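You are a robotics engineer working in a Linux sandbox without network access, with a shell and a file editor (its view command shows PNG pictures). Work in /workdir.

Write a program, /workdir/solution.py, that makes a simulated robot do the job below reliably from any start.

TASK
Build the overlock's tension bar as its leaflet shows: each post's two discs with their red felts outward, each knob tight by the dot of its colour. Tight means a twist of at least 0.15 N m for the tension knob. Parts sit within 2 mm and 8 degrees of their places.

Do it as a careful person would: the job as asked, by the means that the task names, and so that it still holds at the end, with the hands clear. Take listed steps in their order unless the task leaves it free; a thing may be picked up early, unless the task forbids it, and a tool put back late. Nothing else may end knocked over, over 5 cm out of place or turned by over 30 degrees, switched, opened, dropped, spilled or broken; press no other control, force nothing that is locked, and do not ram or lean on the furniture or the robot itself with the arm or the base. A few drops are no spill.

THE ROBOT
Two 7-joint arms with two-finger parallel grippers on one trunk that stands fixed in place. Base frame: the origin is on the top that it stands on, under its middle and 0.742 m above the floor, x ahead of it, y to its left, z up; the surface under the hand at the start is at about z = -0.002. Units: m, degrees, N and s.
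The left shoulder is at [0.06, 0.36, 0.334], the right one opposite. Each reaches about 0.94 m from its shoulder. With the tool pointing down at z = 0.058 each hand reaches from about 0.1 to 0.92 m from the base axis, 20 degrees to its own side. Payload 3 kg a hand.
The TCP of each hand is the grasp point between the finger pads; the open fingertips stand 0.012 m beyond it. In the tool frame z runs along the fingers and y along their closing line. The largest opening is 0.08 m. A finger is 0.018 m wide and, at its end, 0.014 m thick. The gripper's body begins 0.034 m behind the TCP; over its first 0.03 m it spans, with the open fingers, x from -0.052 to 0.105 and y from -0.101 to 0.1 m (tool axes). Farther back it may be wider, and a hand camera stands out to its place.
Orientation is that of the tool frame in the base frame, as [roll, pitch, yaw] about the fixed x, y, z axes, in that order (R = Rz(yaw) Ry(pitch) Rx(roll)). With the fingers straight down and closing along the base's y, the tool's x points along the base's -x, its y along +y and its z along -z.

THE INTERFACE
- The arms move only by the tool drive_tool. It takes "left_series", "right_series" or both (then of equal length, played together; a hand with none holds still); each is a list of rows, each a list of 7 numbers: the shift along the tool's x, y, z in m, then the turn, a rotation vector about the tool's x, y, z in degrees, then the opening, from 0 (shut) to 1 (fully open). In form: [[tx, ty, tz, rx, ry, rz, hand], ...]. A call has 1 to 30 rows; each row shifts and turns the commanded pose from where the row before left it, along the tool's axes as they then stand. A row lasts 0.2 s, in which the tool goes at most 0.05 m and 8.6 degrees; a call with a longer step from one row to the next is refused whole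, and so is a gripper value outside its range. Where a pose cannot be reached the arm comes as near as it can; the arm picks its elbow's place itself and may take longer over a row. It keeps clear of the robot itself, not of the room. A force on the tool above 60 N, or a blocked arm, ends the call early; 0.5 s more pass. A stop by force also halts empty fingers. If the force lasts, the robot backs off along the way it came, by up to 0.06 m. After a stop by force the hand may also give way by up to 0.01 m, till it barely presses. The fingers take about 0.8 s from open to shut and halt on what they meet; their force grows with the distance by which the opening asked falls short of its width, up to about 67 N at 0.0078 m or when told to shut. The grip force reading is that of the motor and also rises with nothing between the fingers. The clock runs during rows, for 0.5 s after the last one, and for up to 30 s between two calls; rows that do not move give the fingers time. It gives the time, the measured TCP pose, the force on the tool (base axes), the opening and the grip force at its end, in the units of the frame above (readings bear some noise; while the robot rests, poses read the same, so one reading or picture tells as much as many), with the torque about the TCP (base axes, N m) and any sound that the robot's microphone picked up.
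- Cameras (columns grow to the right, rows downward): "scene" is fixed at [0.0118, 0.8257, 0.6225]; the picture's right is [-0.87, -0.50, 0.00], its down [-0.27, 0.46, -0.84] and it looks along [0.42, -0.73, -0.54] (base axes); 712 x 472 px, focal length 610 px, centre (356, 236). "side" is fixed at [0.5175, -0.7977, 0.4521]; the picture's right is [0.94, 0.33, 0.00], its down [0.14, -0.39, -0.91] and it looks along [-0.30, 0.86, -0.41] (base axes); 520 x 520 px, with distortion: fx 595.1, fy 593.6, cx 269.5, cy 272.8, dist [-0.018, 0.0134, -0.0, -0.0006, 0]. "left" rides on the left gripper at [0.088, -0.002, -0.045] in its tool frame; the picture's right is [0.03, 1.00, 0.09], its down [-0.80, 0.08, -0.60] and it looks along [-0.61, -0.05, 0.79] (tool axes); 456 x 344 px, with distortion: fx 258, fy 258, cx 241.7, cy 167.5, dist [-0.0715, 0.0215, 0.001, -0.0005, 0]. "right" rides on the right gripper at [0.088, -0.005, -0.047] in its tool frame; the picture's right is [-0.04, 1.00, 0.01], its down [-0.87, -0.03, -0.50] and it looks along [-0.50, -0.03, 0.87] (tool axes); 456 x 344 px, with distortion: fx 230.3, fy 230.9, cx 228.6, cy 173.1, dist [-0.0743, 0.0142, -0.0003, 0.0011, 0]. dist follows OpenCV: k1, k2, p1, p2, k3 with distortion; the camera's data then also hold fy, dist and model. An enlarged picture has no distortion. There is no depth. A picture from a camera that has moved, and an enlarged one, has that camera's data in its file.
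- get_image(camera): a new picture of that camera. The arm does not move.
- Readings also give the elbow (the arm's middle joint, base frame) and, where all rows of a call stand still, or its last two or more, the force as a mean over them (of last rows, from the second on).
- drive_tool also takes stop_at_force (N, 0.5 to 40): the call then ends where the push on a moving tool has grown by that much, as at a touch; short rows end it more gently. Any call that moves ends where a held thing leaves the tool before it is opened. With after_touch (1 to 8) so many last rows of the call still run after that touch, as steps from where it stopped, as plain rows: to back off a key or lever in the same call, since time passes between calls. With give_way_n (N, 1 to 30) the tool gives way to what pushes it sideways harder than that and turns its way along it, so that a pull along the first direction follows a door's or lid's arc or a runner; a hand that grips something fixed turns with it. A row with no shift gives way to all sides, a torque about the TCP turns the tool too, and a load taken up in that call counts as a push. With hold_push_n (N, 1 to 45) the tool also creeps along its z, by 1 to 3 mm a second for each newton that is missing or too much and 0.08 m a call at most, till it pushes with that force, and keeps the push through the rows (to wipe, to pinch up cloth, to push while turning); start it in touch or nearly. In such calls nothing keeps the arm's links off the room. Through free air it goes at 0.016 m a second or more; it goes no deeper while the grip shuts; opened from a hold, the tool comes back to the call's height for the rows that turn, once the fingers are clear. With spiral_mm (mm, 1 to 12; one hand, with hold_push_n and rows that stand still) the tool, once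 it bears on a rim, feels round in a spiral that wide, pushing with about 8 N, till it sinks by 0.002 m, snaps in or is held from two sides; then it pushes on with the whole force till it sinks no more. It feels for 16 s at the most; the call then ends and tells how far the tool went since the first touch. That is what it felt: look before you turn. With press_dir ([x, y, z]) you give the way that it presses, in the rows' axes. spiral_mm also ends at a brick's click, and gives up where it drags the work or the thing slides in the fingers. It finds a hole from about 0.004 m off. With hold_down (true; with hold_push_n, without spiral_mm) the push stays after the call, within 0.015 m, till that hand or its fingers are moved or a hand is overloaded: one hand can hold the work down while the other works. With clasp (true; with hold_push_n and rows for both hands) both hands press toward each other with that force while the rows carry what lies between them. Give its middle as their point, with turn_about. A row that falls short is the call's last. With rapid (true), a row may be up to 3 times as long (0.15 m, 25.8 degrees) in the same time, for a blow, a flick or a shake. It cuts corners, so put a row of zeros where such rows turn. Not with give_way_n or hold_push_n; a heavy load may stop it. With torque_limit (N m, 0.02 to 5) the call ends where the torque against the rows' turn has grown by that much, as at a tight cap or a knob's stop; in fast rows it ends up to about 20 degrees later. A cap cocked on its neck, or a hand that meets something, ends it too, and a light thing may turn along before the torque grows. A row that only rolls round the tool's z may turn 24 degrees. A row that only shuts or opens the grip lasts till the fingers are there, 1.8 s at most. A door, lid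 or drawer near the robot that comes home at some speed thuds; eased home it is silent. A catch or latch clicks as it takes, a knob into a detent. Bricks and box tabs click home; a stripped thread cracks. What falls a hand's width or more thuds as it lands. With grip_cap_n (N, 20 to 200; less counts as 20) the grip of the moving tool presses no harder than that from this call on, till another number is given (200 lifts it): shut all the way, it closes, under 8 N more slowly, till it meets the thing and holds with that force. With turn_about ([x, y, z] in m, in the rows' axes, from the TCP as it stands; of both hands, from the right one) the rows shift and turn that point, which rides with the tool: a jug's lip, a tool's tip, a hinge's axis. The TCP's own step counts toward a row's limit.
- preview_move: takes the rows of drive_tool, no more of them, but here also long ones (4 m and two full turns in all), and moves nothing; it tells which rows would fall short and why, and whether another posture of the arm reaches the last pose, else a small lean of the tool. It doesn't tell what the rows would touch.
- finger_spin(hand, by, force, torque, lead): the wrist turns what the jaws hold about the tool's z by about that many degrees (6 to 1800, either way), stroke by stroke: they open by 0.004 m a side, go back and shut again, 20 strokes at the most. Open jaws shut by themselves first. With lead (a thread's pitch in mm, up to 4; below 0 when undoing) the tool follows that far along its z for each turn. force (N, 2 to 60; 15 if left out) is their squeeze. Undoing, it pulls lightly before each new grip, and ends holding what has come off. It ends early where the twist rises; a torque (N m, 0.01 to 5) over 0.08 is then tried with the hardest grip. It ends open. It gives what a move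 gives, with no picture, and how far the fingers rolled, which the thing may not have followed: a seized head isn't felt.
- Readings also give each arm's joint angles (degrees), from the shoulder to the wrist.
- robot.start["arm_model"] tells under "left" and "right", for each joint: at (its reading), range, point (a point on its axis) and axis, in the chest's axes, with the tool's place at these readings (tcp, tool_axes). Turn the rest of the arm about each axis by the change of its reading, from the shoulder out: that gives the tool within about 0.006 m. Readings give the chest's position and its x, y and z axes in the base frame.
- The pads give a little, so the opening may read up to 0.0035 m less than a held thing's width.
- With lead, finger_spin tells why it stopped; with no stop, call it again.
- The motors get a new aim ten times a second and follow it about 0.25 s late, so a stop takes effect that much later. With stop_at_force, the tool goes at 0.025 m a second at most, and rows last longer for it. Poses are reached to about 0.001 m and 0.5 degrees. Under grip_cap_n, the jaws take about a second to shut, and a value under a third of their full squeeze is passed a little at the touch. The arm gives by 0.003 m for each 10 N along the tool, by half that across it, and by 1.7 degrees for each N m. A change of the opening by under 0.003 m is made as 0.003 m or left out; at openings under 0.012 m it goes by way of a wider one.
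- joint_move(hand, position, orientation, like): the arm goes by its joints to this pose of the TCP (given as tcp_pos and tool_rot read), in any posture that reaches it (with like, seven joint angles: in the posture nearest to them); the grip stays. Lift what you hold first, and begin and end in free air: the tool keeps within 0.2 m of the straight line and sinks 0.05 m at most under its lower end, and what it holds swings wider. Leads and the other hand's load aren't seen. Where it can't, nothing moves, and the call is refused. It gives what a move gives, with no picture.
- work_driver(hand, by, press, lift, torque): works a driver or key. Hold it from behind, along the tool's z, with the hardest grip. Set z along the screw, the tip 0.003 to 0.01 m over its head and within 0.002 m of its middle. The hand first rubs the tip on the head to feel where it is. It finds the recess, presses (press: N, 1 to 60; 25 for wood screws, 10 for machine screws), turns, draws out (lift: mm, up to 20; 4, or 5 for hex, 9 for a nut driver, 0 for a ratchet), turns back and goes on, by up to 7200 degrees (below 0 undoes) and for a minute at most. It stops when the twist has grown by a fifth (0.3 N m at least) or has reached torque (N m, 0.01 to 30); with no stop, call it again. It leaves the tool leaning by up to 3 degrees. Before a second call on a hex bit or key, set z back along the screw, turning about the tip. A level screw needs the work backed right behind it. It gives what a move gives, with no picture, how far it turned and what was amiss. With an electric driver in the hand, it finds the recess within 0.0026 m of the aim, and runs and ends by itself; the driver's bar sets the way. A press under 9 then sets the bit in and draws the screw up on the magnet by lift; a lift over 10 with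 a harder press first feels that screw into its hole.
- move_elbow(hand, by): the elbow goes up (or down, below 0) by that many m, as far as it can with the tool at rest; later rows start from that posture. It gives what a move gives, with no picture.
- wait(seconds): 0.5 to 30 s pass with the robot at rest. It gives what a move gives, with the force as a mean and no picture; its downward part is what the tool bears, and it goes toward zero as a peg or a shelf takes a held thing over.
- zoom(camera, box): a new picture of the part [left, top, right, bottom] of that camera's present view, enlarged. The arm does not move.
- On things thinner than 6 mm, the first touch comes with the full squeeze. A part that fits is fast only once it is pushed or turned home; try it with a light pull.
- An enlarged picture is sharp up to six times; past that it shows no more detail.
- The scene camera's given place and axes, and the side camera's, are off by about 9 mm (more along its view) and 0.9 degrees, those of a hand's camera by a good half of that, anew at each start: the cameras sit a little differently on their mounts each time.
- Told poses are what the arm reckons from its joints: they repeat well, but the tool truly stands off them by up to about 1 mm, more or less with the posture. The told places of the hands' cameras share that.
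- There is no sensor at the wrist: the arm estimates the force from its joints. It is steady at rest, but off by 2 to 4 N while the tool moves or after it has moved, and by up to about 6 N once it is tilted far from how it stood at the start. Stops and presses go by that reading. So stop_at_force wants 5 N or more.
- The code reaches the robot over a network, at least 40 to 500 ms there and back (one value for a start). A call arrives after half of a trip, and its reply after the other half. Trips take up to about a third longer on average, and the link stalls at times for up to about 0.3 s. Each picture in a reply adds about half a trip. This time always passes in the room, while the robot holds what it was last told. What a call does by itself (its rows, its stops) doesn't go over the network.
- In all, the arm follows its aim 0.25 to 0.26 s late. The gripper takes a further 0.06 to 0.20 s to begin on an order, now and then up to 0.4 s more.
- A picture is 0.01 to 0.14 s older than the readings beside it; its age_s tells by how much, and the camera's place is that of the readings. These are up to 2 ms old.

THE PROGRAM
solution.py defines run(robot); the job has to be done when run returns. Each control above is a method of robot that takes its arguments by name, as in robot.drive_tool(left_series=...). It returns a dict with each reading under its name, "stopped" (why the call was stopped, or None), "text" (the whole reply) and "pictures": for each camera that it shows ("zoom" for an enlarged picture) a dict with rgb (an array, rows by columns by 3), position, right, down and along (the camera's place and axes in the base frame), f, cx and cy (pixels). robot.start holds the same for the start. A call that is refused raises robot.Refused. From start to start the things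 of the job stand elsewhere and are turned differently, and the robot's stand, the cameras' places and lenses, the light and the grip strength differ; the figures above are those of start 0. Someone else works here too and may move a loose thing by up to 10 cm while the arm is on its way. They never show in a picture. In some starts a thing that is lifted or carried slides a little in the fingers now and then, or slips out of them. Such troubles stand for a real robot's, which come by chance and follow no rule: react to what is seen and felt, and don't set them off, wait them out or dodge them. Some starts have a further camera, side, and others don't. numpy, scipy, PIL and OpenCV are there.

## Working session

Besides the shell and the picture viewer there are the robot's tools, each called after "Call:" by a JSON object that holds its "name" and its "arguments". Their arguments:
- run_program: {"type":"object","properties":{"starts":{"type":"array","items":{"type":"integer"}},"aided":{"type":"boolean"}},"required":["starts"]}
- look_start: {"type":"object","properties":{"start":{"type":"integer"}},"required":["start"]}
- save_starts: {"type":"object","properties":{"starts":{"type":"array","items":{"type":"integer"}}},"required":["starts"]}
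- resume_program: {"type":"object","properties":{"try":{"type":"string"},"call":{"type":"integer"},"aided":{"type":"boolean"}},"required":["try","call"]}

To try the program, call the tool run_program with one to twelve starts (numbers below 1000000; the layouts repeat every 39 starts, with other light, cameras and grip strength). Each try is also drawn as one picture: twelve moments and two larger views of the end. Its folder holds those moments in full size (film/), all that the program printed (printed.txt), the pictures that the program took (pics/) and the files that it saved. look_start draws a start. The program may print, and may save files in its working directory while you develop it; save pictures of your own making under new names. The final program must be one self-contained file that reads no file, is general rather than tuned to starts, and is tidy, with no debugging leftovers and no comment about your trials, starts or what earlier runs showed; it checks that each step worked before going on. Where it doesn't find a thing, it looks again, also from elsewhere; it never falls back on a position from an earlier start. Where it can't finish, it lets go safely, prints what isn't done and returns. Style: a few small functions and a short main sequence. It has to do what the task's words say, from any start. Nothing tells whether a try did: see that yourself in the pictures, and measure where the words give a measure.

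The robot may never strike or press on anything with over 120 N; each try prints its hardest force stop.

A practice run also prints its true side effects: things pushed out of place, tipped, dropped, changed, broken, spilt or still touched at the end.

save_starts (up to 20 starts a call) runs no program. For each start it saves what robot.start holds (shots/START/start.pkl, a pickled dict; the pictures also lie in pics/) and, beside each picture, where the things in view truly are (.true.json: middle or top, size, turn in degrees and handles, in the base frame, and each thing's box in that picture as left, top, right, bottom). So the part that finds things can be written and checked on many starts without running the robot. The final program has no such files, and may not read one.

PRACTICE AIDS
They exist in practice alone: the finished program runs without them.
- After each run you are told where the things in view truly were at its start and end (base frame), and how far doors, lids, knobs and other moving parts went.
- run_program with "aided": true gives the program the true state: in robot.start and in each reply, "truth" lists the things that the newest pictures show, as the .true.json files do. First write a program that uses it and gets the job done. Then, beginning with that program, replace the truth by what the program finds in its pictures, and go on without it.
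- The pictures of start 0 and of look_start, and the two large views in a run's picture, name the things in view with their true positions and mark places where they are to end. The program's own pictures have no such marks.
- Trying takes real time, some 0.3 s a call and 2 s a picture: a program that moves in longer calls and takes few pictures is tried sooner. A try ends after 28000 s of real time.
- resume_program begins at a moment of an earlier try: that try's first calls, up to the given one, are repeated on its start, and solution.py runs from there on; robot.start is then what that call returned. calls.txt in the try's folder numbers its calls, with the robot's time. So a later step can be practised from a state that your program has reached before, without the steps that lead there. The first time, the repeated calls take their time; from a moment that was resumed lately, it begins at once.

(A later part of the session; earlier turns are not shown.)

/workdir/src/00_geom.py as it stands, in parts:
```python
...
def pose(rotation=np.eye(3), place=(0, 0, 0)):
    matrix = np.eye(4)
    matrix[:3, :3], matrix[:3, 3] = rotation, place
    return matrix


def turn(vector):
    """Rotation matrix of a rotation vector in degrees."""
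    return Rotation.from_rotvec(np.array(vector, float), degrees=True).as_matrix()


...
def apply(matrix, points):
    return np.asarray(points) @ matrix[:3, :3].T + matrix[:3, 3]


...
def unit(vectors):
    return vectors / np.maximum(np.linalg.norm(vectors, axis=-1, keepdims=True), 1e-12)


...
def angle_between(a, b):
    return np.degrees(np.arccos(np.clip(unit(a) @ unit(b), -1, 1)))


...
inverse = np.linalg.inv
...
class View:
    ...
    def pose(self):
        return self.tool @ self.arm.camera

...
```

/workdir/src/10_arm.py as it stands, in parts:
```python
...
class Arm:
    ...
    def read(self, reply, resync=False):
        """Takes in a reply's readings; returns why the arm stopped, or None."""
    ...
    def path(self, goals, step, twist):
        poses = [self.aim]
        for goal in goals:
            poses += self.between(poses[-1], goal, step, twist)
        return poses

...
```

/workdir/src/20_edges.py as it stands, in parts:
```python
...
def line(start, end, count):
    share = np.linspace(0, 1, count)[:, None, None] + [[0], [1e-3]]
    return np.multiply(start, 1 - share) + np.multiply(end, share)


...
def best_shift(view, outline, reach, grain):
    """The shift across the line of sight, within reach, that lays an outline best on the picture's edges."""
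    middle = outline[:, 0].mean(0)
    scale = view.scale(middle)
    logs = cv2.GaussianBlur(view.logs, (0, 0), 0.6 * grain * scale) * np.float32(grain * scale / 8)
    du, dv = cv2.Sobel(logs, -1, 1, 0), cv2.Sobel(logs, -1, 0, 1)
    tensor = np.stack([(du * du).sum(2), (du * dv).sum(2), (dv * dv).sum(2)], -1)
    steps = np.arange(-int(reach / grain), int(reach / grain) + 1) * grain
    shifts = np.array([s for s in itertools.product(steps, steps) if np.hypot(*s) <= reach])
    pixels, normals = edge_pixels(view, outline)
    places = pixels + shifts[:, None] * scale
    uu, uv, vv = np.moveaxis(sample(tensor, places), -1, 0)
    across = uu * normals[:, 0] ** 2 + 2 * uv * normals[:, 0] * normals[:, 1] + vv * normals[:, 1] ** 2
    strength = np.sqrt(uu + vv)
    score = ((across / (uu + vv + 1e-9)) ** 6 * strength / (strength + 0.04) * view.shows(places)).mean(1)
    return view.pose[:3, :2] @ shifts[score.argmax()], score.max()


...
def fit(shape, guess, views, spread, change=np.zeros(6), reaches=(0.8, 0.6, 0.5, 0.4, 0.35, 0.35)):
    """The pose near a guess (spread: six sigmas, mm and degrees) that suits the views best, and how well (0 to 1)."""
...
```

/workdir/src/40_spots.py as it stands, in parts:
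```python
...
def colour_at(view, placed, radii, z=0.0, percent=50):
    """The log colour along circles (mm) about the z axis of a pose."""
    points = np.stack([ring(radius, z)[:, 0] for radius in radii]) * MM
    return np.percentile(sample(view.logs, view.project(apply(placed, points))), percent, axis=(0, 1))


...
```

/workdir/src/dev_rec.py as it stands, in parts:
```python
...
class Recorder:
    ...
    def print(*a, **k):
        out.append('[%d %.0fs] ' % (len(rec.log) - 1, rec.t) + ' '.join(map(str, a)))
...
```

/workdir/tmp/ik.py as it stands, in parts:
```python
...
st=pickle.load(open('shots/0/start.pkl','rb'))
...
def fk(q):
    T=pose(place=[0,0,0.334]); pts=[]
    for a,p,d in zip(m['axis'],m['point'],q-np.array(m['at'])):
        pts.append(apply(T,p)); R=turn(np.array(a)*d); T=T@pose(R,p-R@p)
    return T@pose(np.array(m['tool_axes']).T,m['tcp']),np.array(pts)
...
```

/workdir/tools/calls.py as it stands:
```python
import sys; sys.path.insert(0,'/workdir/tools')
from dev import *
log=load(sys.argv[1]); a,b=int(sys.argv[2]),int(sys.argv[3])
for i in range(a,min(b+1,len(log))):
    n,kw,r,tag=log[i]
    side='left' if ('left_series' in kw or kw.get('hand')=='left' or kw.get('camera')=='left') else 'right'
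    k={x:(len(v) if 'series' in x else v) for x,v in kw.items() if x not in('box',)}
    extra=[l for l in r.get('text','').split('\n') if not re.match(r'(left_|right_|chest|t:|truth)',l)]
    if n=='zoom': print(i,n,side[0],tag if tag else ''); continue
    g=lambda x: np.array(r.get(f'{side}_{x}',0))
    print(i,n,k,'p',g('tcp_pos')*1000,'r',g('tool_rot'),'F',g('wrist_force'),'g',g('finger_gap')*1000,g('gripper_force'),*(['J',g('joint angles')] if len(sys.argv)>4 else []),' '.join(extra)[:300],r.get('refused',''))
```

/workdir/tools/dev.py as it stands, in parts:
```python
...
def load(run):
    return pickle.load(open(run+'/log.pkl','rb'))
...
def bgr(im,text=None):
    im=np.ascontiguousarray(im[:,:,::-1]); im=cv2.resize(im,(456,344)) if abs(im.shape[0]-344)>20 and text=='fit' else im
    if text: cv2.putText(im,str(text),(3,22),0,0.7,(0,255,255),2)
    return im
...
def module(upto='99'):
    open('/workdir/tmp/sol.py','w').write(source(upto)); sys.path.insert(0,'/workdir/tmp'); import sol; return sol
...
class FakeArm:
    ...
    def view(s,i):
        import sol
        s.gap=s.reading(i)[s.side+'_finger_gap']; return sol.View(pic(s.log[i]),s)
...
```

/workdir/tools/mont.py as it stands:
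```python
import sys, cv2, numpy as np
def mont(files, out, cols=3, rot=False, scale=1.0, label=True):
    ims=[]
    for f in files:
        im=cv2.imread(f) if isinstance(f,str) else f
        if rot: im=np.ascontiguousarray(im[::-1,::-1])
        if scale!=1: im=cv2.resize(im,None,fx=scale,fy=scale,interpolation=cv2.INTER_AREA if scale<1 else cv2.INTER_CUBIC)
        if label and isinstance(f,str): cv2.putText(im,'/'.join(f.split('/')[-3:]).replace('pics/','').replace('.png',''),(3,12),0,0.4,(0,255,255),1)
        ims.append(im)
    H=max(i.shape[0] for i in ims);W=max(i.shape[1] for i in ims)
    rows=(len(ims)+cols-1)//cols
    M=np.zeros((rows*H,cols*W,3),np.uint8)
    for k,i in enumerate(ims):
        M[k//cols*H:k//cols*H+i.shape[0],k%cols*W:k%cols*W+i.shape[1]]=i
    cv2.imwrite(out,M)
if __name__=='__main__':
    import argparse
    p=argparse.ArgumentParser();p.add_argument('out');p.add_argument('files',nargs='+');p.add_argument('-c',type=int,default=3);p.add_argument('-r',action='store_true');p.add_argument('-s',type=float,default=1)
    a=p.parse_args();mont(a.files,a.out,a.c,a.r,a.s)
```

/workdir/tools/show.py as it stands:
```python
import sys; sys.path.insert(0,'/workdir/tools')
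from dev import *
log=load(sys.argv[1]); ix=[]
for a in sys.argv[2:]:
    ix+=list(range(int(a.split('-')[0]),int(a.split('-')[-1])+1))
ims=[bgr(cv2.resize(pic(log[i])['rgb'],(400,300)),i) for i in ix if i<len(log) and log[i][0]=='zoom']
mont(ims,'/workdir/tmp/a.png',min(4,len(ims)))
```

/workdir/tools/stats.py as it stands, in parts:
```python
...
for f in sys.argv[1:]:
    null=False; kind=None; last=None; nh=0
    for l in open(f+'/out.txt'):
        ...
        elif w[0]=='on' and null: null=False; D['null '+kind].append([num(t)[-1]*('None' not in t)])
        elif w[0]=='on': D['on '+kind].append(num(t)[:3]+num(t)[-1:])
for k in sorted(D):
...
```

```bash
cd /workdir && sed -i "s/elif w\[0\]=='on': D\['on '+kind\]/elif w[0]=='null': null=True\n        elif w[0]=='on' and null: null=False; D['null '+kind].append([num(t)[-1]*('None' not in t)])\n        elif w[0]=='on': D['on '+kind]/; s/kind=None; last=None/null=False; kind=None; last=None/" tools/stats.py && python3 tools/stats.py runs/028*
```

```text
bar blac       16 -0.89 -0.18~0.39 0.58 | -1.47 -0.03~0.61 1.22 | -0.42 0.14~0.41 0.97 | 0.77 0.89~0.04 0.95
bar dome       36 -0.72 0.10~0.53 1.89 | -0.82 0.01~0.38 0.93 | -1.71 0.02~0.62 1.95 | 0.70 0.86~0.04 0.96
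bar felt       33 -1.49 0.04~0.53 1.31 | -1.11 -0.05~0.49 1.29 | -1.83 -0.06~0.67 1.59 | 0.78 0.86~0.04 0.97
bar knob       28 -1.55 -0.19~0.55 1.08 | -2.79 -0.01~0.99 1.23 | -0.62 0.07~0.38 1.27 | 0.76 0.88~0.05 0.97
bar tight      28 -1.00 0.03~0.37 0.71 | -1.42 0.09~0.69 1.46 | -1.23 -0.04~0.26 0.35 | 0.83 0.92~0.05 0.99
bar whit       15 -0.35 0.19~0.34 1.04 | -1.21 -0.01~0.66 1.54 | -1.29 -0.09~0.49 0.52 | 0.75 0.86~0.04 0.91
creep2 err    128 -0.94 -0.03~0.38 1.03 | -1.01 -0.10~0.41 0.79 | -1.70 -0.02~0.40 0.84
down blac      16 -0.12 0.48~0.39 1.18
down dome      36 -0.18 0.50~0.40 1.80
down felt      33 -0.18 4.19~4.07 25.31
down whit      15 0.18 0.54~0.22 0.91
entry err     128 -0.70 0.01~0.29 0.77 | -0.43 0.04~0.25 0.85
gap blac       16 15.80 16.38~0.37 16.90
gap dome       36 23.70 25.02~0.69 25.90
gap felt       32 23.70 24.91~0.64 25.80
gap knob       28 24.80 25.48~0.37 26.10
gap whit       16 15.80 16.38~0.46 17.20
grasp err     128 -1.14 0.04~0.39 1.07 | -0.74 0.01~0.36 1.13 | -0.85 0.07~0.68 6.49
held blac      16 -0.92 0.01~0.57 1.21 | -0.12 0.02~0.08 0.12 | 10.44 11.92~0.77 13.58 | -9.90 -1.67~3.87 0.60 | -0.30 0.01~0.18 0.40 | 0.90 0.95~0.02 0.98
held dome      36 -1.34 -0.14~0.51 0.71 | -0.15 0.02~0.10 0.22 | 2.51 3.71~0.64 5.66 | -19.40 -0.31~3.65 1.20 | -1.70 -0.03~0.51 0.90 | 0.72 0.84~0.06 0.95
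held felt      33 -1.70 -0.27~0.73 1.30 | -0.10 0.04~0.08 0.17 | 2.43 3.74~0.63 4.85 | -10.10 -0.20~1.76 0.50 | -0.50 0.02~0.19 0.40 | 0.62 0.81~0.07 0.92
held knob      28 -0.69 0.20~0.51 1.75 | -0.13 0.05~0.11 0.29 | 9.62 11.23~1.66 18.00 | -20.00 -2.09~5.58 0.70 | -1.10 -0.17~0.44 0.50 | 0.89 0.94~0.02 0.99
held whit      15 -0.89 0.12~0.47 1.08 | -0.15 0.01~0.11 0.20 | 10.46 11.69~0.74 13.62 | -30.40 -1.81~7.64 0.50 | -0.20 0.07~0.20 0.60 | 0.80 0.89~0.03 0.94
in blac        16 -0.63 0.04~0.30 0.44 | -0.51 -0.04~0.36 0.47 | 42.47 43.41~0.52 44.43 | 0.00 0.10~0.09 0.30 | 0.88 0.94~0.02 0.96
in dome        36 -0.73 -0.07~0.34 0.67 | -0.76 0.10~0.40 1.02 | 35.95 37.42~0.81 39.40 | 0.10 0.39~0.21 0.81 | 0.70 0.86~0.07 0.95
in felt        33 -0.54 0.13~0.34 1.03 | -0.78 0.08~0.40 0.98 | 36.21 37.36~0.61 39.62 | 0.00 0.12~0.11 0.51 | 0.63 0.83~0.07 0.94
in knob        28 -0.76 -0.08~0.28 0.57 | -0.89 -0.05~0.49 0.91 | 46.21 46.82~0.58 48.90 | 0.10 0.58~0.86 4.30 | 0.85 0.94~0.03 0.98
in whit        15 -0.55 -0.03~0.33 0.59 | -0.61 -0.12~0.21 0.15 | 43.01 43.53~0.35 44.22 | 0.00 0.14~0.11 0.40 | 0.79 0.89~0.03 0.93
null blac      16 0.26 0.34~0.05 0.44
null dome      36 0.26 0.33~0.05 0.44
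null felt      33 0.00 0.00~0.00 0.00
null knob      28 0.18 0.43~0.08 0.55
null whit      15 0.28 0.36~0.05 0.47
on blac        16 -0.42 0.14~0.33 0.58 | -0.59 -0.04~0.38 0.59 | 23.60 23.84~0.09 24.02 | 0.82 0.86~0.02 0.89
on dome        36 -0.71 0.04~0.40 0.65 | -0.96 -0.01~0.42 0.77 | 9.25 9.85~0.24 10.30 | 0.71 0.78~0.04 0.85
on felt        32 -0.80 0.06~0.38 0.70 | -0.55 0.02~0.36 0.84 | 13.13 13.74~0.27 14.28 | 0.55 0.77~0.09 0.87
on knob        28 -0.67 -0.06~0.31 0.61 | -1.50 -0.09~0.70 1.20 | 46.21 46.81~0.23 47.39 | 0.92 0.94~0.01 0.97
on tight      112 -2.96 -0.03~0.89 2.37 | -5.11 -0.21~1.24 4.83 | 39.70 43.96~2.16 47.05 | 0.86 0.94~0.02 0.98
on whit        15 -0.54 0.03~0.39 0.67 | -1.08 -0.26~0.47 0.54 | 24.25 24.64~0.27 25.33 | 0.78 0.85~0.03 0.90
part err blac  16 -1.70 -0.27~0.73 0.90 | -1.20 0.13~0.62 1.30 | -1.10 0.09~0.75 2.10
part err dome  36 -1.30 0.06~0.72 1.50 | -1.00 0.25~0.67 2.80 | -1.40 0.13~0.72 1.80
part err felt  32 -1.60 -0.12~0.72 1.50 | -0.80 0.29~0.53 1.40 | -1.20 0.12~0.64 1.30
part err knob  21 -1.40 -0.03~0.72 1.50 | -1.40 0.14~0.62 1.20 | -1.20 -0.09~0.57 0.80
part err whit  16 -1.50 -0.05~0.69 1.40 | -0.60 0.35~0.56 1.40 | -1.10 0.20~0.63 1.60
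seen blac      31 0.16 0.91~0.14 0.97
seen dome      69 0.64 0.88~0.05 0.96
seen felt      66 0.55 0.89~0.11 0.98
seen knob      51 0.89 0.94~0.02 0.96
seen whit      45 0.83 0.92~0.04 0.98
```

```bash
cd /workdir && cat tmp/ik.py | head -40; python3 - <<'EOF'
import sys; sys.path.insert(0,'tools')
from dev import *
log=load('runs/028_start8')
for s in ('left','right'):
    m=log[0][2]['arm_model'][s]; print(s,m['range'],m['at']); 
for i,e in enumerate(log):
    if e[0]=='preview_move' and 'short' in e[2]['text'] and i<360: print(i,len(list(e[1].values())[0]),e[2]['text'][21:130])
EOF
python3 tools/calls.py runs/028_start8 176 192 j | cut -c1-200 | grep -v zoom
```

```text
import sys; sys.path.insert(0,'tools')
from dev import *
S=module('10'); from sol import *
st=pickle.load(open('shots/0/start.pkl','rb'))
print(st['arm_model']['right']['range'])
m=st['arm_model']['left']
def fk(q):
    T=pose(place=[0,0,0.334]); pts=[]
    for a,p,d in zip(m['axis'],m['point'],q-np.array(m['at'])):
        pts.append(apply(T,p)); R=turn(np.array(a)*d); T=T@pose(R,p-R@p)
    return T@pose(np.array(m['tool_axes']).T,m['tcp']),np.array(pts)
def ik(d,z,phi,q):
    P=np.array([0.06+d,0.36,z])
    def r(x):
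        T,pts=fk(np.r_[x,-45]); o=(pts[4]-T[:3,3])[:2]
        return np.r_[T[:3,3]-P,T[:2,2]*0.2,o+0.088*np.array([np.cos(np.radians(phi)),np.sin(np.radians(phi))])]
    s=optimize.least_squares(r,q); return s.x,s.cost
if __name__=='__main__':
  for d,z in [(0.13,0.02),(0.16,0.02),(0.16,0.12),(0.22,0.02),(0.22,0.12),(0.3,0.12),(0.3,0.3),(0.5,0.05)]:
    print(d,z); q=np.array([0,20,0,160,175,0.])
    for phi in (175,150,120,90,60,30,0):
        q,c=ik(d,z,phi,q)
        if c<1e-6: T,p=fk(np.r_[q,-45]); print('   ',phi,q.round(0),'elbow',p[3],'mid heading %.0f'%np.degrees(np.arctan2(-T[0,1],T[1,1])))
left [[-164.0, 164.0], [-99.0, 99.0], [-164.0, 164.0], [6.0, 174.0], [-164.0, 164.0], [-33.0, 179.0], [-209.0, 119.0]] [38.15, 21.56, 3.31, 97.34, -1.4, 61.13, 41.93]
right [[-164.0, 164.0], [-99.0, 99.0], [-164.0, 164.0], [6.0, 174.0], [-164.0, 164.0], [-33.0, 179.0], [-209.0, 119.0]] [-22.67, -35.65, 0.66, 154.13, 0.4, 61.48, -22.3]
357 17 short: row 5, 6, 7, 8, 9, 10 (row 5: joint 5, 6 at its end (1 is at the shoulder); short by 0.018 m and 5.0 d
358 17 short: row 5, 6, 7, 8, 9, 10 (row 5: joint 5, 6 at its end (1 is at the shoulder); short by 0.009 m and 3.0 d
176 preview_move {'left_series': 20} p 0 r 0 F 0 g 0 0 J 0 every row is in reach 
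177 drive_tool {'left_series': 12} p [279.9 533.2 115.7] r [-179.9    0.1   29.8] F [ 2.6  0.5 -0.6] g 34.7 0.0 J [  15.5   15.1  -61.9  148.1 -150.8  -27.8  -42.1] left joints allow a turn about the 
178 drive_tool {'left_series': 7} p [216.3 483.3  48.9] r [-179.8    0.1   29.7] F [1.3 0.8 0.9] g 34.7 0.1 J [ -24.1   11.2  -31.5  165.7 -130.3   -7.4  -74.9] left joints allow a turn about the tool
180 drive_tool {'left_series': 6, 'stop_at_force': 8} p [216.1 482.4  33. ] r [-179.8    0.1   29.7] F [3.2 2.4 0.4] g 34.7 0.1 J [ -47.2   13.8   -8.9  164.7 -132.5   -2.6  -73.6] left joints allow a
181 drive_tool {'left_series': 5, 'stop_at_force': 8} p [215.1 482.   19.6] r [-179.8    0.1   29.7] F [0.4 1.4 0.4] g 34.7 0.1 J [ -55.9   17.3    0.3  163.  -137.1    0.4  -68.8] left joints allow a
182 drive_tool {'left_series': 2} p [215.1 481.9  19.6] r [-179.8    0.1   29.7] F [0.4 1.4 0.4] g 25.2 66.6 J [ -55.9   17.3    0.2  163.1 -137.1    0.4  -68.8] left joints allow a turn about the too
183 drive_tool {'left_series': 7} p [215.6 482.5  48.7] r [-179.8    0.1   29.7] F [ 0.9  0.7 -1.4] g 25.2 66.1 J [ -25.3   10.9  -31.1  166.4 -128.5   -6.9  -77.6] left joints allow a turn about the 
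184 drive_tool {'left_series': 15} p [274.6 179.3 115. ] r [179.9   0.  -48.7] F [ 3.1  2.1 -0.5] g 25.2 65.9 J [  82.9   12.1  -49.   147.1 -159.   -26.5  -33.1] left joints allow a turn about the to
185 joint_move {'hand': 'left', 'position': [0.3099329381365049, 0.1503126812281531, 0.19111227234236586], 'orientation': [-179.99949723620918, 0.0012261417748283686, 94.99519894701604], 'like': [40.0
186 joint_move {'hand': 'left', 'position': [0.34768730512816337, 0.04872624975523604, 0.1784893192698681], 'orientation': [156.41364561068943, -14.391191832305294, 29.32441266330133], 'like': [61.45,
187 joint_move {'hand': 'left', 'position': [0.29314263197824564, 0.06756924101108636, 0.13655815756192552], 'orientation': [164.81122094373868, -15.326406576754815, -11.110251917574208], 'like': [72.
188 joint_move {'hand': 'left', 'position': [0.34768730512816337, 0.04872624975523604, 0.1784893192698681], 'orientation': [156.41364561068943, -14.391191832305294, 29.32441266330133], 'like': [61.45,
189 joint_move {'hand': 'left', 'position': [0.3099329381365049, 0.1503126812281531, 0.19111227234236586], 'orientation': [-179.99949723620918, 0.0012261417748283686, 94.99519894701604], 'like': [40.0
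190 preview_move {'left_series': 14} p 0 r 0 F 0 g 0 0 J 0 every row is in reach 
191 drive_tool {'left_series': 14} p [217.4  80.   81.5] r [-179.5   -0.1    7.6] F [2.  2.6 0.1] g 25.2 65.7 J [  64.3   -0.3   -4.   169.4   -1.8   11.4 -110.3] left joints allow a turn about the to
```

```bash
cd /workdir && cat > tmp/spr.py <<'EOF'
import sys; sys.path.insert(0,'tools')
from dev import *
sol=module('70')
num=lambda s:[float(x) for x in re.findall(r'-?\d+\.\d*(?:e-?\d+)?',s)]
ims=[]
for run in sorted(glob.glob('runs/028*')):
    log=load(run); kept=pickle.load(open(run+'/kept.pkl','rb')); arms={}
    for s in kept:
        arms[s]=FakeArm(log,s); arms[s].camera,arms[s].white=kept[s]
    R={}
    for l in open(run+'/out.txt'):
        m=re.match(r'\[(\d+) \d+s\]\s+(spot|seen) (white|black) spring',l)
        if not m: continue
        n=num(l.split('spring',1)[1])
        if n[5]<0.62: continue
        i=int(m[1]); arm=arms[log[i][1]['camera']]; v=arm.view(i); P=sol.pose(place=np.array(n[:3])/1000)
        c=(sol.colour_at(v,P,np.array([0.55,0.67,0.8])*8.9,8,35)-arm.white).mean()
        R.setdefault(m[2],[]).append(round(float(c),2))
        if -0.75<c<-0.25: ims.append(bgr(cv2.resize(v.rgb,(228,172)),'%s %.2f'%(run[-1],c)))
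    print(run[-1],[k[1].mean().round(2) for k in kept.values()],{k:sorted(set(v)) for k,v in R.items()})
mont(ims[::max(1,len(ims)//18)][:18],'tmp/a.png',6)
EOF
python3 tmp/spr.py | sed 's/np.float32//g'
```

```text
0 [(5.04), (5.22)] {'spot': [-1.02, -1.0, -0.91, 0.04, 0.13, 0.22, 0.27], 'seen': [-1.16, -1.1, -0.99, -0.04, -0.01, 0.05, 0.06, 0.1, 0.11]}
1 [(5.06), (5.09)] {'spot': [-1.27, -1.07, -0.16, -0.03, 0.05, 0.08, 0.13, 0.15], 'seen': [-1.27, -1.22, -1.17, -1.0, -0.34, -0.22, -0.03, -0.0, 0.01]}
2 [(5.21), (5.24)] {'spot': [-1.25, -0.11, 0.01, 0.02, 0.07, 0.14], 'seen': [-1.33, -1.05, -0.67, -0.11, -0.07, -0.02, 0.09]}
3 [(5.44), (5.39)] {'spot': [-1.41, -1.29, -1.13, -0.16, 0.04, 0.05, 0.1, 0.13], 'seen': [-1.35, -0.99, -0.93, -0.81, -0.61, -0.53, -0.43, -0.42, -0.4, -0.37, -0.36, -0.17, -0.01]}
4 [(5.22), (5.21)] {'spot': [-1.14, -1.01, -0.11, -0.08, -0.07, 0.07, 0.15], 'seen': [-1.17, -1.09, -1.08, -1.02, -0.18, -0.16, -0.06, 0.04]}
5 [(5.38), (5.43)] {'spot': [-1.28, -1.26, -1.12, -0.16, -0.12, -0.05, 0.01, 0.04, 0.06], 'seen': [-1.43, -1.42, -1.23, -1.18, -1.0, -0.44, -0.24, -0.16, -0.11, -0.04, 0.06]}
6 [(5.11), (5.09)] {'spot': [-0.77, -0.54, 0.37, 0.38], 'seen': [-1.22, -1.03, -0.63, 0.09, 0.11, 0.43, 0.46]}
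7 [(5.35), (5.36)] {'spot': [-1.01, -0.88, 0.04, 0.11, 0.2]}
8 [(5.17), (5.09)] {'spot': [-0.56, -0.53, -0.48, -0.4, -0.39, -0.37, -0.26, -0.11, 0.39, 0.4, 0.41, 0.43, 0.44, 0.47, 0.52]}
9 [(5.14), (5.27)] {'spot': [-1.08, -1.04, 0.14, 0.15, 0.19], 'seen': [-1.12, -1.08, -1.03, -0.99, -0.38, -0.05, 0.03, 0.04, 0.06, 0.12]}
```

View /workdir/tmp/a.png

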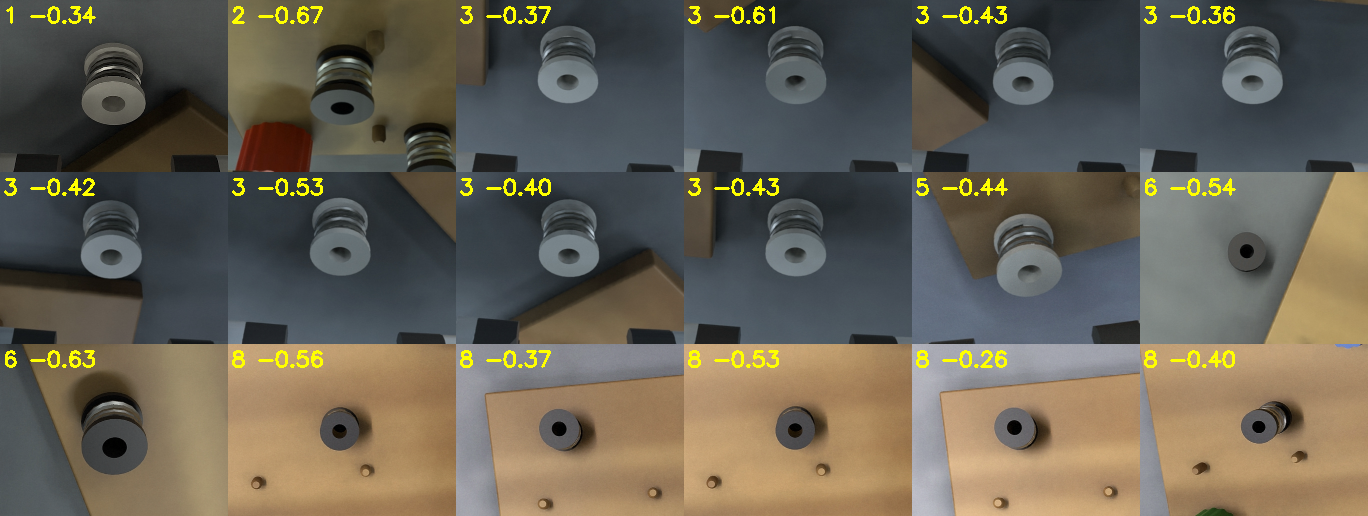

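```bash
cd /workdir && cat > tmp/spr.py <<'EOF'
import sys; sys.path.insert(0,'tools')
from dev import *
sol=module('70')
num=lambda s:[float(x) for x in re.findall(r'-?\d+\.\d*(?:e-?\d+)?',s)]
im=np.full((600,1000,3),255,np.uint8)
for k in (0,1):
  for t in np.arange(-2.5,1,0.5):
    y=int(100-t*200); x=int(k*500+350+t*200); cv2.line(im,(0,y),(1000,y),(220,220,220)); cv2.putText(im,str(t),(0,y),0,0.4,0)
    if t>-2: cv2.line(im,(x,0),(x,600),(220,220,220)); cv2.putText(im,str(t),(x,12),0,0.4,0)
for run in sorted(glob.glob('runs/028*')+glob.glob('runs/025*')+['runs/024_start14']):
    log=load(run); kept=pickle.load(open(run+'/kept.pkl','rb')); arms={}
    for s in kept:
        arms[s]=FakeArm(log,s); arms[s].camera,arms[s].white=kept[s]
    for l in open(run+'/out.txt'):
        m=re.match(r'\[(\d+) \d+s\]\s+(spot|seen) (white|black) spring',l)
        if not m: continue
        n=num(l.split('spring',1)[1])
        if n[5]<0.62: continue
        i=int(m[1]); arm=arms[log[i][1]['camera']]; v=arm.view(i); P=sol.pose(place=np.array(n[:3])/1000)
        T=[t for t in log[i][2]['truth'] if 'spring' in t['name'] and np.linalg.norm((t['centre']-P[:3,3])[:2])<0.01]
        if not T: print('no truth',run,l[:80]); continue
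        P=sol.fit(sol.SPRING,P,[v],[1,1,1,3,3,1])[0]
        c=(sol.colour_at(v,P,np.array([0.55,0.67,0.8])*8.9,8,35)-arm.white).mean()
        b=(sol.colour_at(v,P,[1,2,2.5],8,30)-arm.white).mean()
        cv2.circle(im,(int((m[2]=='seen')*500+350+c*200),int(100-b*200)),3,(0,0,255) if 'looper' in T[0]['name'] else (0,0,0),-1)
cv2.imwrite('tmp/a.png',im)
EOF
python3 tmp/spr.py | tail -5
```

```text
no truth runs/028_start2 [42 49s]     spot white spring [296.11  64.09  38.73] ax [0.2 0.5] 0.80 TRUE non
no truth runs/028_start3 [43 41s]     spot white spring [281.61  95.76  38.25] ax [-0.6 -0.1] 0.77 TRUE n
no truth runs/028_start4 [41 52s]     spot white spring [268.95  63.92  32.85] ax [ 0.3 -0.2] 0.71 TRUE n
no truth runs/028_start4 [98 118s]     spot white spring [304.23 -56.53  35.64] ax [-0.  -2.1] 0.76 TRUE 
no truth runs/028_start5 [98 88s]     spot white spring [313.72 -54.91  31.6 ] ax [-0.9 -2.7] 0.74 TRUE n
```

View /workdir/tmp/a.png

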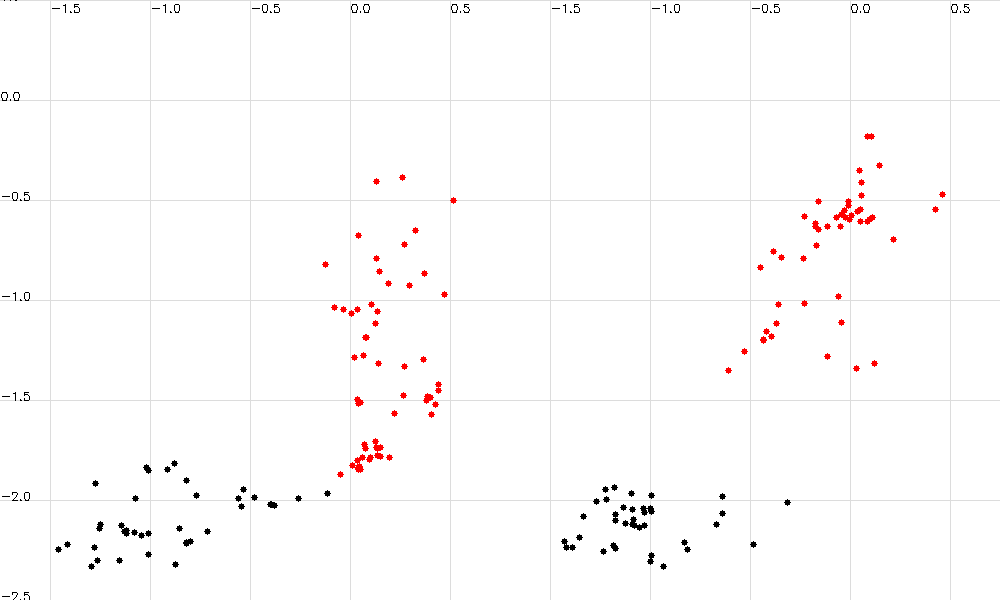

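```bash
cd /workdir && cat > tmp/ik2.py <<'EOF'
import sys; sys.path.insert(0,'tmp')
from ik import *
def solve(d,z,j5,q):
    P=np.array([0.06+d,0.36,z])
    def r(x):
        T,_=fk(np.r_[x[:4],j5,x[4],-45]); return np.r_[T[:3,3]-P,T[:2,2]*0.2]
    s=optimize.least_squares(r,q); return s.x,s.cost
for d,z in [(0.31,0.115),(0.28,0.115),(0.24,0.115),(0.2,0.115),(0.28,0.09),(0.28,0.03),(0.2,0.05),(0.17,0.05),(0.17,0.02),(0.15,0.05),(0.15,0.02)]:
    q=np.array([35,11,-40,147,-26.]); o=[]
    for j5 in (-163,-150,-135,-120):
        q,c=solve(d,z,j5,q); o.append(str(q.round().astype(int)) if c<1e-7 else '-')
    print(d,z,*o)
EOF
python3 tmp/ik2.py | tail -11; awk '/PARTS/{exit} /spot/ && !/TRUE none/' runs/028_start8/out.txt | cut -c1-130 | sort -k12 | head -30; grep PARTS runs/028_start8/out.txt; grep -h PARTS runs/028*/out.txt | tr ' ' '\n' | grep : | sort -t: -k2 | head -8 | tr '\n' ' '; python3 tools/show.py runs/028_start2 197 277 279 353
```

```text
0.31 0.115 [ 29  14 -34 141 -28] [ 45  18 -53 142 -30] [ 58  25 -69 145 -34] [ 65  36 -79 148 -42]
0.28 0.115 [ 37  11 -42 147 -26] [ 54  15 -62 148 -28] [ 64  22 -76 151 -32] [ 70  33 -84 154 -39]
0.24 0.115 [ 59   7 -64 154 -23] [ 71  12 -80 156 -25] [ 76  20 -89 158 -29] [ 78  31 -93 162 -36]
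0.2 0.115 [ 102    6 -108  161  -21] [  95   12 -106  163  -23] [  91   19 -106  166  -26] [  87   30 -104  169  -34]
0.28 0.09 [ 23  14 -27 146 -22] [ 37  16 -45 148 -23] [ 51  21 -62 151 -26] [ 60  29 -74 154 -32]
0.28 0.03 [  5  23 -10 144 -13] [ 10  23 -17 146 -14] [ 15  23 -26 149 -14] [ 22  24 -35 152 -16]
0.2 0.05 [  5  12 -12 160  -8] [  9  12 -20 162  -8] [ 13  11 -29 165  -8] [ 16  10 -36 168  -7]
0.17 0.05 [  2  10 -10 165  -6] [  2   9 -16 167  -5] [ -1   8 -19 170  -4] [-23   5  -4 174   0]
0.17 0.02 [ -9  17   0 163   0] [-19  17   4 165   2] [-40  16  16 169   6] [-87  24  50 175  21]
0.15 0.05 [ -2   8  -8 168  -4] [ -5   7 -11 170  -3] [-20   6  -5 174  -1] [-80   6  47 179   5]
0.15 0.02 [-13  16   3 167   3] [-28  16   9 169   5] [-57  17  27 173  11] -
[108 129s]     spot black spring [ 264.06 -286.38   12.42] ax [-0.2 -0.1] 0.89 TRUE needle spring 0 [ 0.1 -0.4  0.4]
[54 68s]     spot felt-up disc [204.97 432.62  15.83] ax [ 0.5 -0.1] 0.93 TRUE tension disc 180 [-0.   0.6  0.8]
[99 124s]     spot white spring [ 259.18 -142.47   16.21] ax [-0.2 -0.4] 0.87 TRUE looper spring 0 [1.2 0.5 4.2]
[100 124s]     spot red knob [442.06 -96.83   4.34] ax [ 0.7 -0.6] 0.94 TRUE tension knob 0 [ 1.1  0.2 -1.7]
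[47 61s]     spot dome-up disc [271.42 311.68  15.65] ax [ 0.1 -0.8] 0.88 TRUE tension disc 0 [0.4 0.7 0.7]
[58 68s]     spot dome-up disc [293.1  414.19  16.51] ax [ 0.1 -0.8] 0.97 TRUE tension disc 0 [0.1 0.2 1.5]
[105 129s]     spot yellow knob [ 435.86 -240.65   11.34] ax [ 0.3 -0.3] 0.96 TRUE tension knob 0 [ 0.9 -0.6 -2.7]
[106 129s]     spot black spring [ 361.26 -248.37   12.85] ax [0.1 0.3] 0.87 TRUE needle spring 0 [ 0.3 -0.4  0.9]
[59 68s]     spot dome-up disc [195.16 388.98  12.18] ax [-1.3  1.2] 0.46 TRUE tension disc 0 [ 1.2  8.  -2.8]
[61 68s]     spot dome-up disc [271.43 311.74  14.6 ] ax [ 0.6 -0.1] 0.93 TRUE tension disc 0 [ 0.4  0.7 -0.4]
[107 129s]     spot green knob [ 425.27 -284.22   11.54] ax [ 0.8 -0.7] 0.94 TRUE tension knob 0 [ 1.3 -0.2 -2.5]
[55 68s]     spot felt-up disc [303.51 465.31  15.25] ax [-0.1 -0.8] 0.90 TRUE tension disc 180 [0.5 0.3 0.2]
[60 68s]     spot dome-up disc [215.64 483.51  15.01] ax [-0.2 -0.4] 0.91 TRUE tension disc 0 [-0.4  0.5  0. ]
[46 61s]     spot felt-up disc [183.78 330.52  16.17] ax [-0.   0.2] 0.94 TRUE tension disc 180 [0.8 0.5 1.2]
[57 68s]     spot felt-up disc [183.36 330.75  15.07] ax [0.1 0.3] 0.95 TRUE tension disc 180 [0.4 0.7 0.1]
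[56 68s]     spot felt-up disc [282.42 363.55  16.21] ax [0.3 0.3] 0.98 TRUE tension disc 180 [0.4 0.6 1.2]
[104 129s]     spot white spring [ 263.52 -204.95   16.  ] ax [-0.   0.4] 0.92 TRUE looper spring 0 [ 0.5 -0.9  4. ]
[115 136s] PARTS 15 blac:0.87 blac:0.89 blue:0.93 dome:0.91 dome:0.93 dome:0.97 felt:0.90 felt:0.93 felt:0.95 felt:0.98 gree:0.94 red :0.94 whit:0.87 whit:0.92 yell:0.96
felt:0.64 felt:0.70 felt:0.71 felt:0.72 felt:0.73 dome:0.76 felt:0.76 whit:0.77 
```

View /workdir/tmp/a.png

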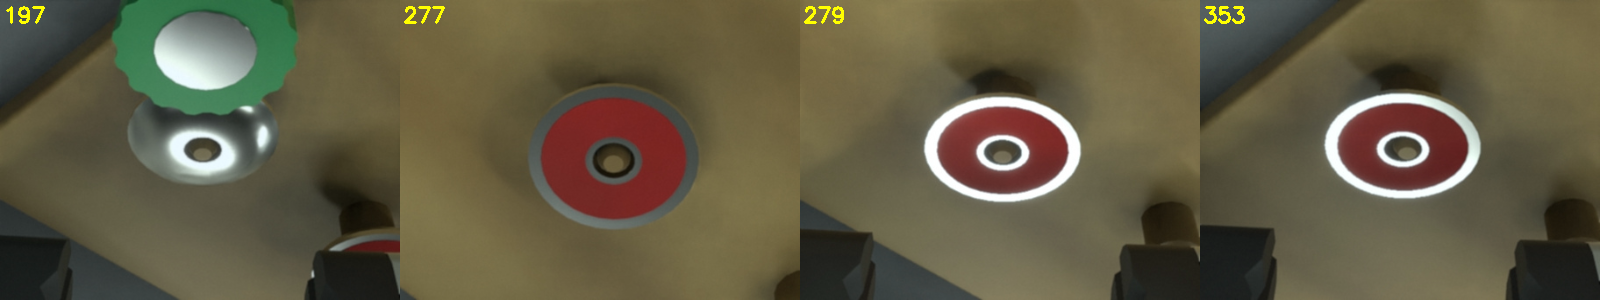

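```bash
cd /workdir && cat > tmp/ik3.py <<'EOF'
import sys; sys.path.insert(0,'tmp')
from ik import *
for x in (0.36,0.42):
  for z in (0.3,0.38):
    P=np.array([x,0.04,z]); q0=np.array([10,0,0,130,60,90.])
    for j5 in (70,-70):
        q0[4]=j5
        def r(v):
            T,_=fk(np.r_[v,-45]); return np.r_[T[:3,3]-P,(T[:3,2]-[0,-1,0])*0.2,v[2]*1e-5]
        s=optimize.least_squares(r,q0); T,p=fk(np.r_[s.x,-45]); print(x,z,s.x.round(1),'%.0e'%s.cost,'x',T[:3,0].round(2),'wrist',p[4].round(2))
m2=st['arm_model']['right']
def fkr(q):
    T=pose(place=[0,0,0.334])
    for a,p,d in zip(m2['axis'],m2['point'],q-np.array(m2['at'])):
        R=turn(np.array(a)*d); T=T@pose(R,p-R@p)
    return T@pose(np.array(m2['tool_axes']).T,m2['tcp'])
q=np.r_[s.x,-45]; print(fk(q)[0][:3].round(3),fkr(q)[:3].round(3))
EOF
python3 tmp/ik3.py | tail -13
cd /workdir && python3 - <<'EOF'
s=open('tmp/spr.py').read()
s=s.replace("b=(sol.colour_at(v,P,[1,2,2.5],8,30)-arm.white).mean()","""e=sol.apply(sol.inverse(P),v.eye); th=sol.angle_between(e,sol.UP)
        if th<12: continue
        b=(sol.colour_at(v,P@sol.pose(place=-sol.unit(e*[1,1,0])*0.0018),[0.4,0.8],8)-arm.white).mean(); R.setdefault((m[2],T[0]['name']),[]).append(round(float(b),2))""").replace("im=np.full","R={}; im=np.full")
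s+="\nfor k in R: print(k,len(R[k]),sorted(R[k])[:4],sorted(R[k])[-4:])"
open('tmp/spr2.py','w').write(s)
EOF
python3 tmp/spr2.py | tail -4
```

```text
0.36 0.3 [ 23.8 -13.   -0.  161.4 110.5  77.8] 8e-15 x [-0.96 -0.    0.27] wrist [0.32 0.25 0.38]
0.36 0.3 [ 23.8 -13.    0.  161.4 110.5  77.8] 2e-14 x [-0.96 -0.    0.27] wrist [0.32 0.25 0.38]
0.36 0.38 [ 25.2 -26.5   0.  160.8 108.2  72.3] 8e-15 x [-1.   -0.    0.04] wrist [0.3  0.25 0.44]
0.36 0.38 [ 25.2 -26.5  -0.  160.8 108.2  72.3] 8e-15 x [-1.   -0.    0.04] wrist [0.3  0.25 0.44]
0.42 0.3 [ 19.7  -4.3   0.  151.8 106.8  79.6] 8e-15 x [-0.97 -0.    0.24] wrist [0.37 0.25 0.38]
0.42 0.3 [ 19.7  -4.3   0.  151.8 106.8  79.6] 5e-14 x [-0.97 -0.    0.24] wrist [0.37 0.25 0.38]
0.42 0.38 [ 20.6 -15.9   0.  151.4 105.   75.7] 8e-15 x [-1.   -0.    0.04] wrist [0.36 0.25 0.44]
0.42 0.38 [ 20.6 -15.9   0.  151.4 105.   75.7] 1e-14 x [-1.   -0.    0.04] wrist [0.36 0.25 0.44]
[[-0.999 -0.041  0.     0.42 ]
 [-0.    -0.    -1.     0.04 ]
 [ 0.041 -0.999 -0.     0.38 ]] [[-0.999  0.041 -0.     0.42 ]
 [-0.     0.     1.    -0.04 ]
 [ 0.041  0.999 -0.     0.38 ]]
('spot', 'needle spring') 20 [-2.17, -2.13, -2.12, -2.11] [-1.86, -1.8, -1.79, -1.78]
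('spot', 'looper spring') 31 [-0.6, -0.56, -0.55, -0.53] [-0.17, -0.16, -0.16, 0.01]
('seen', 'needle spring') 38 [-2.29, -2.27, -2.24, -2.21] [-1.89, -1.88, -1.86, -1.83]
('seen', 'looper spring') 49 [-0.86, -0.8, -0.74, -0.72] [-0.04, -0.03, -0.03, -0.0]
```

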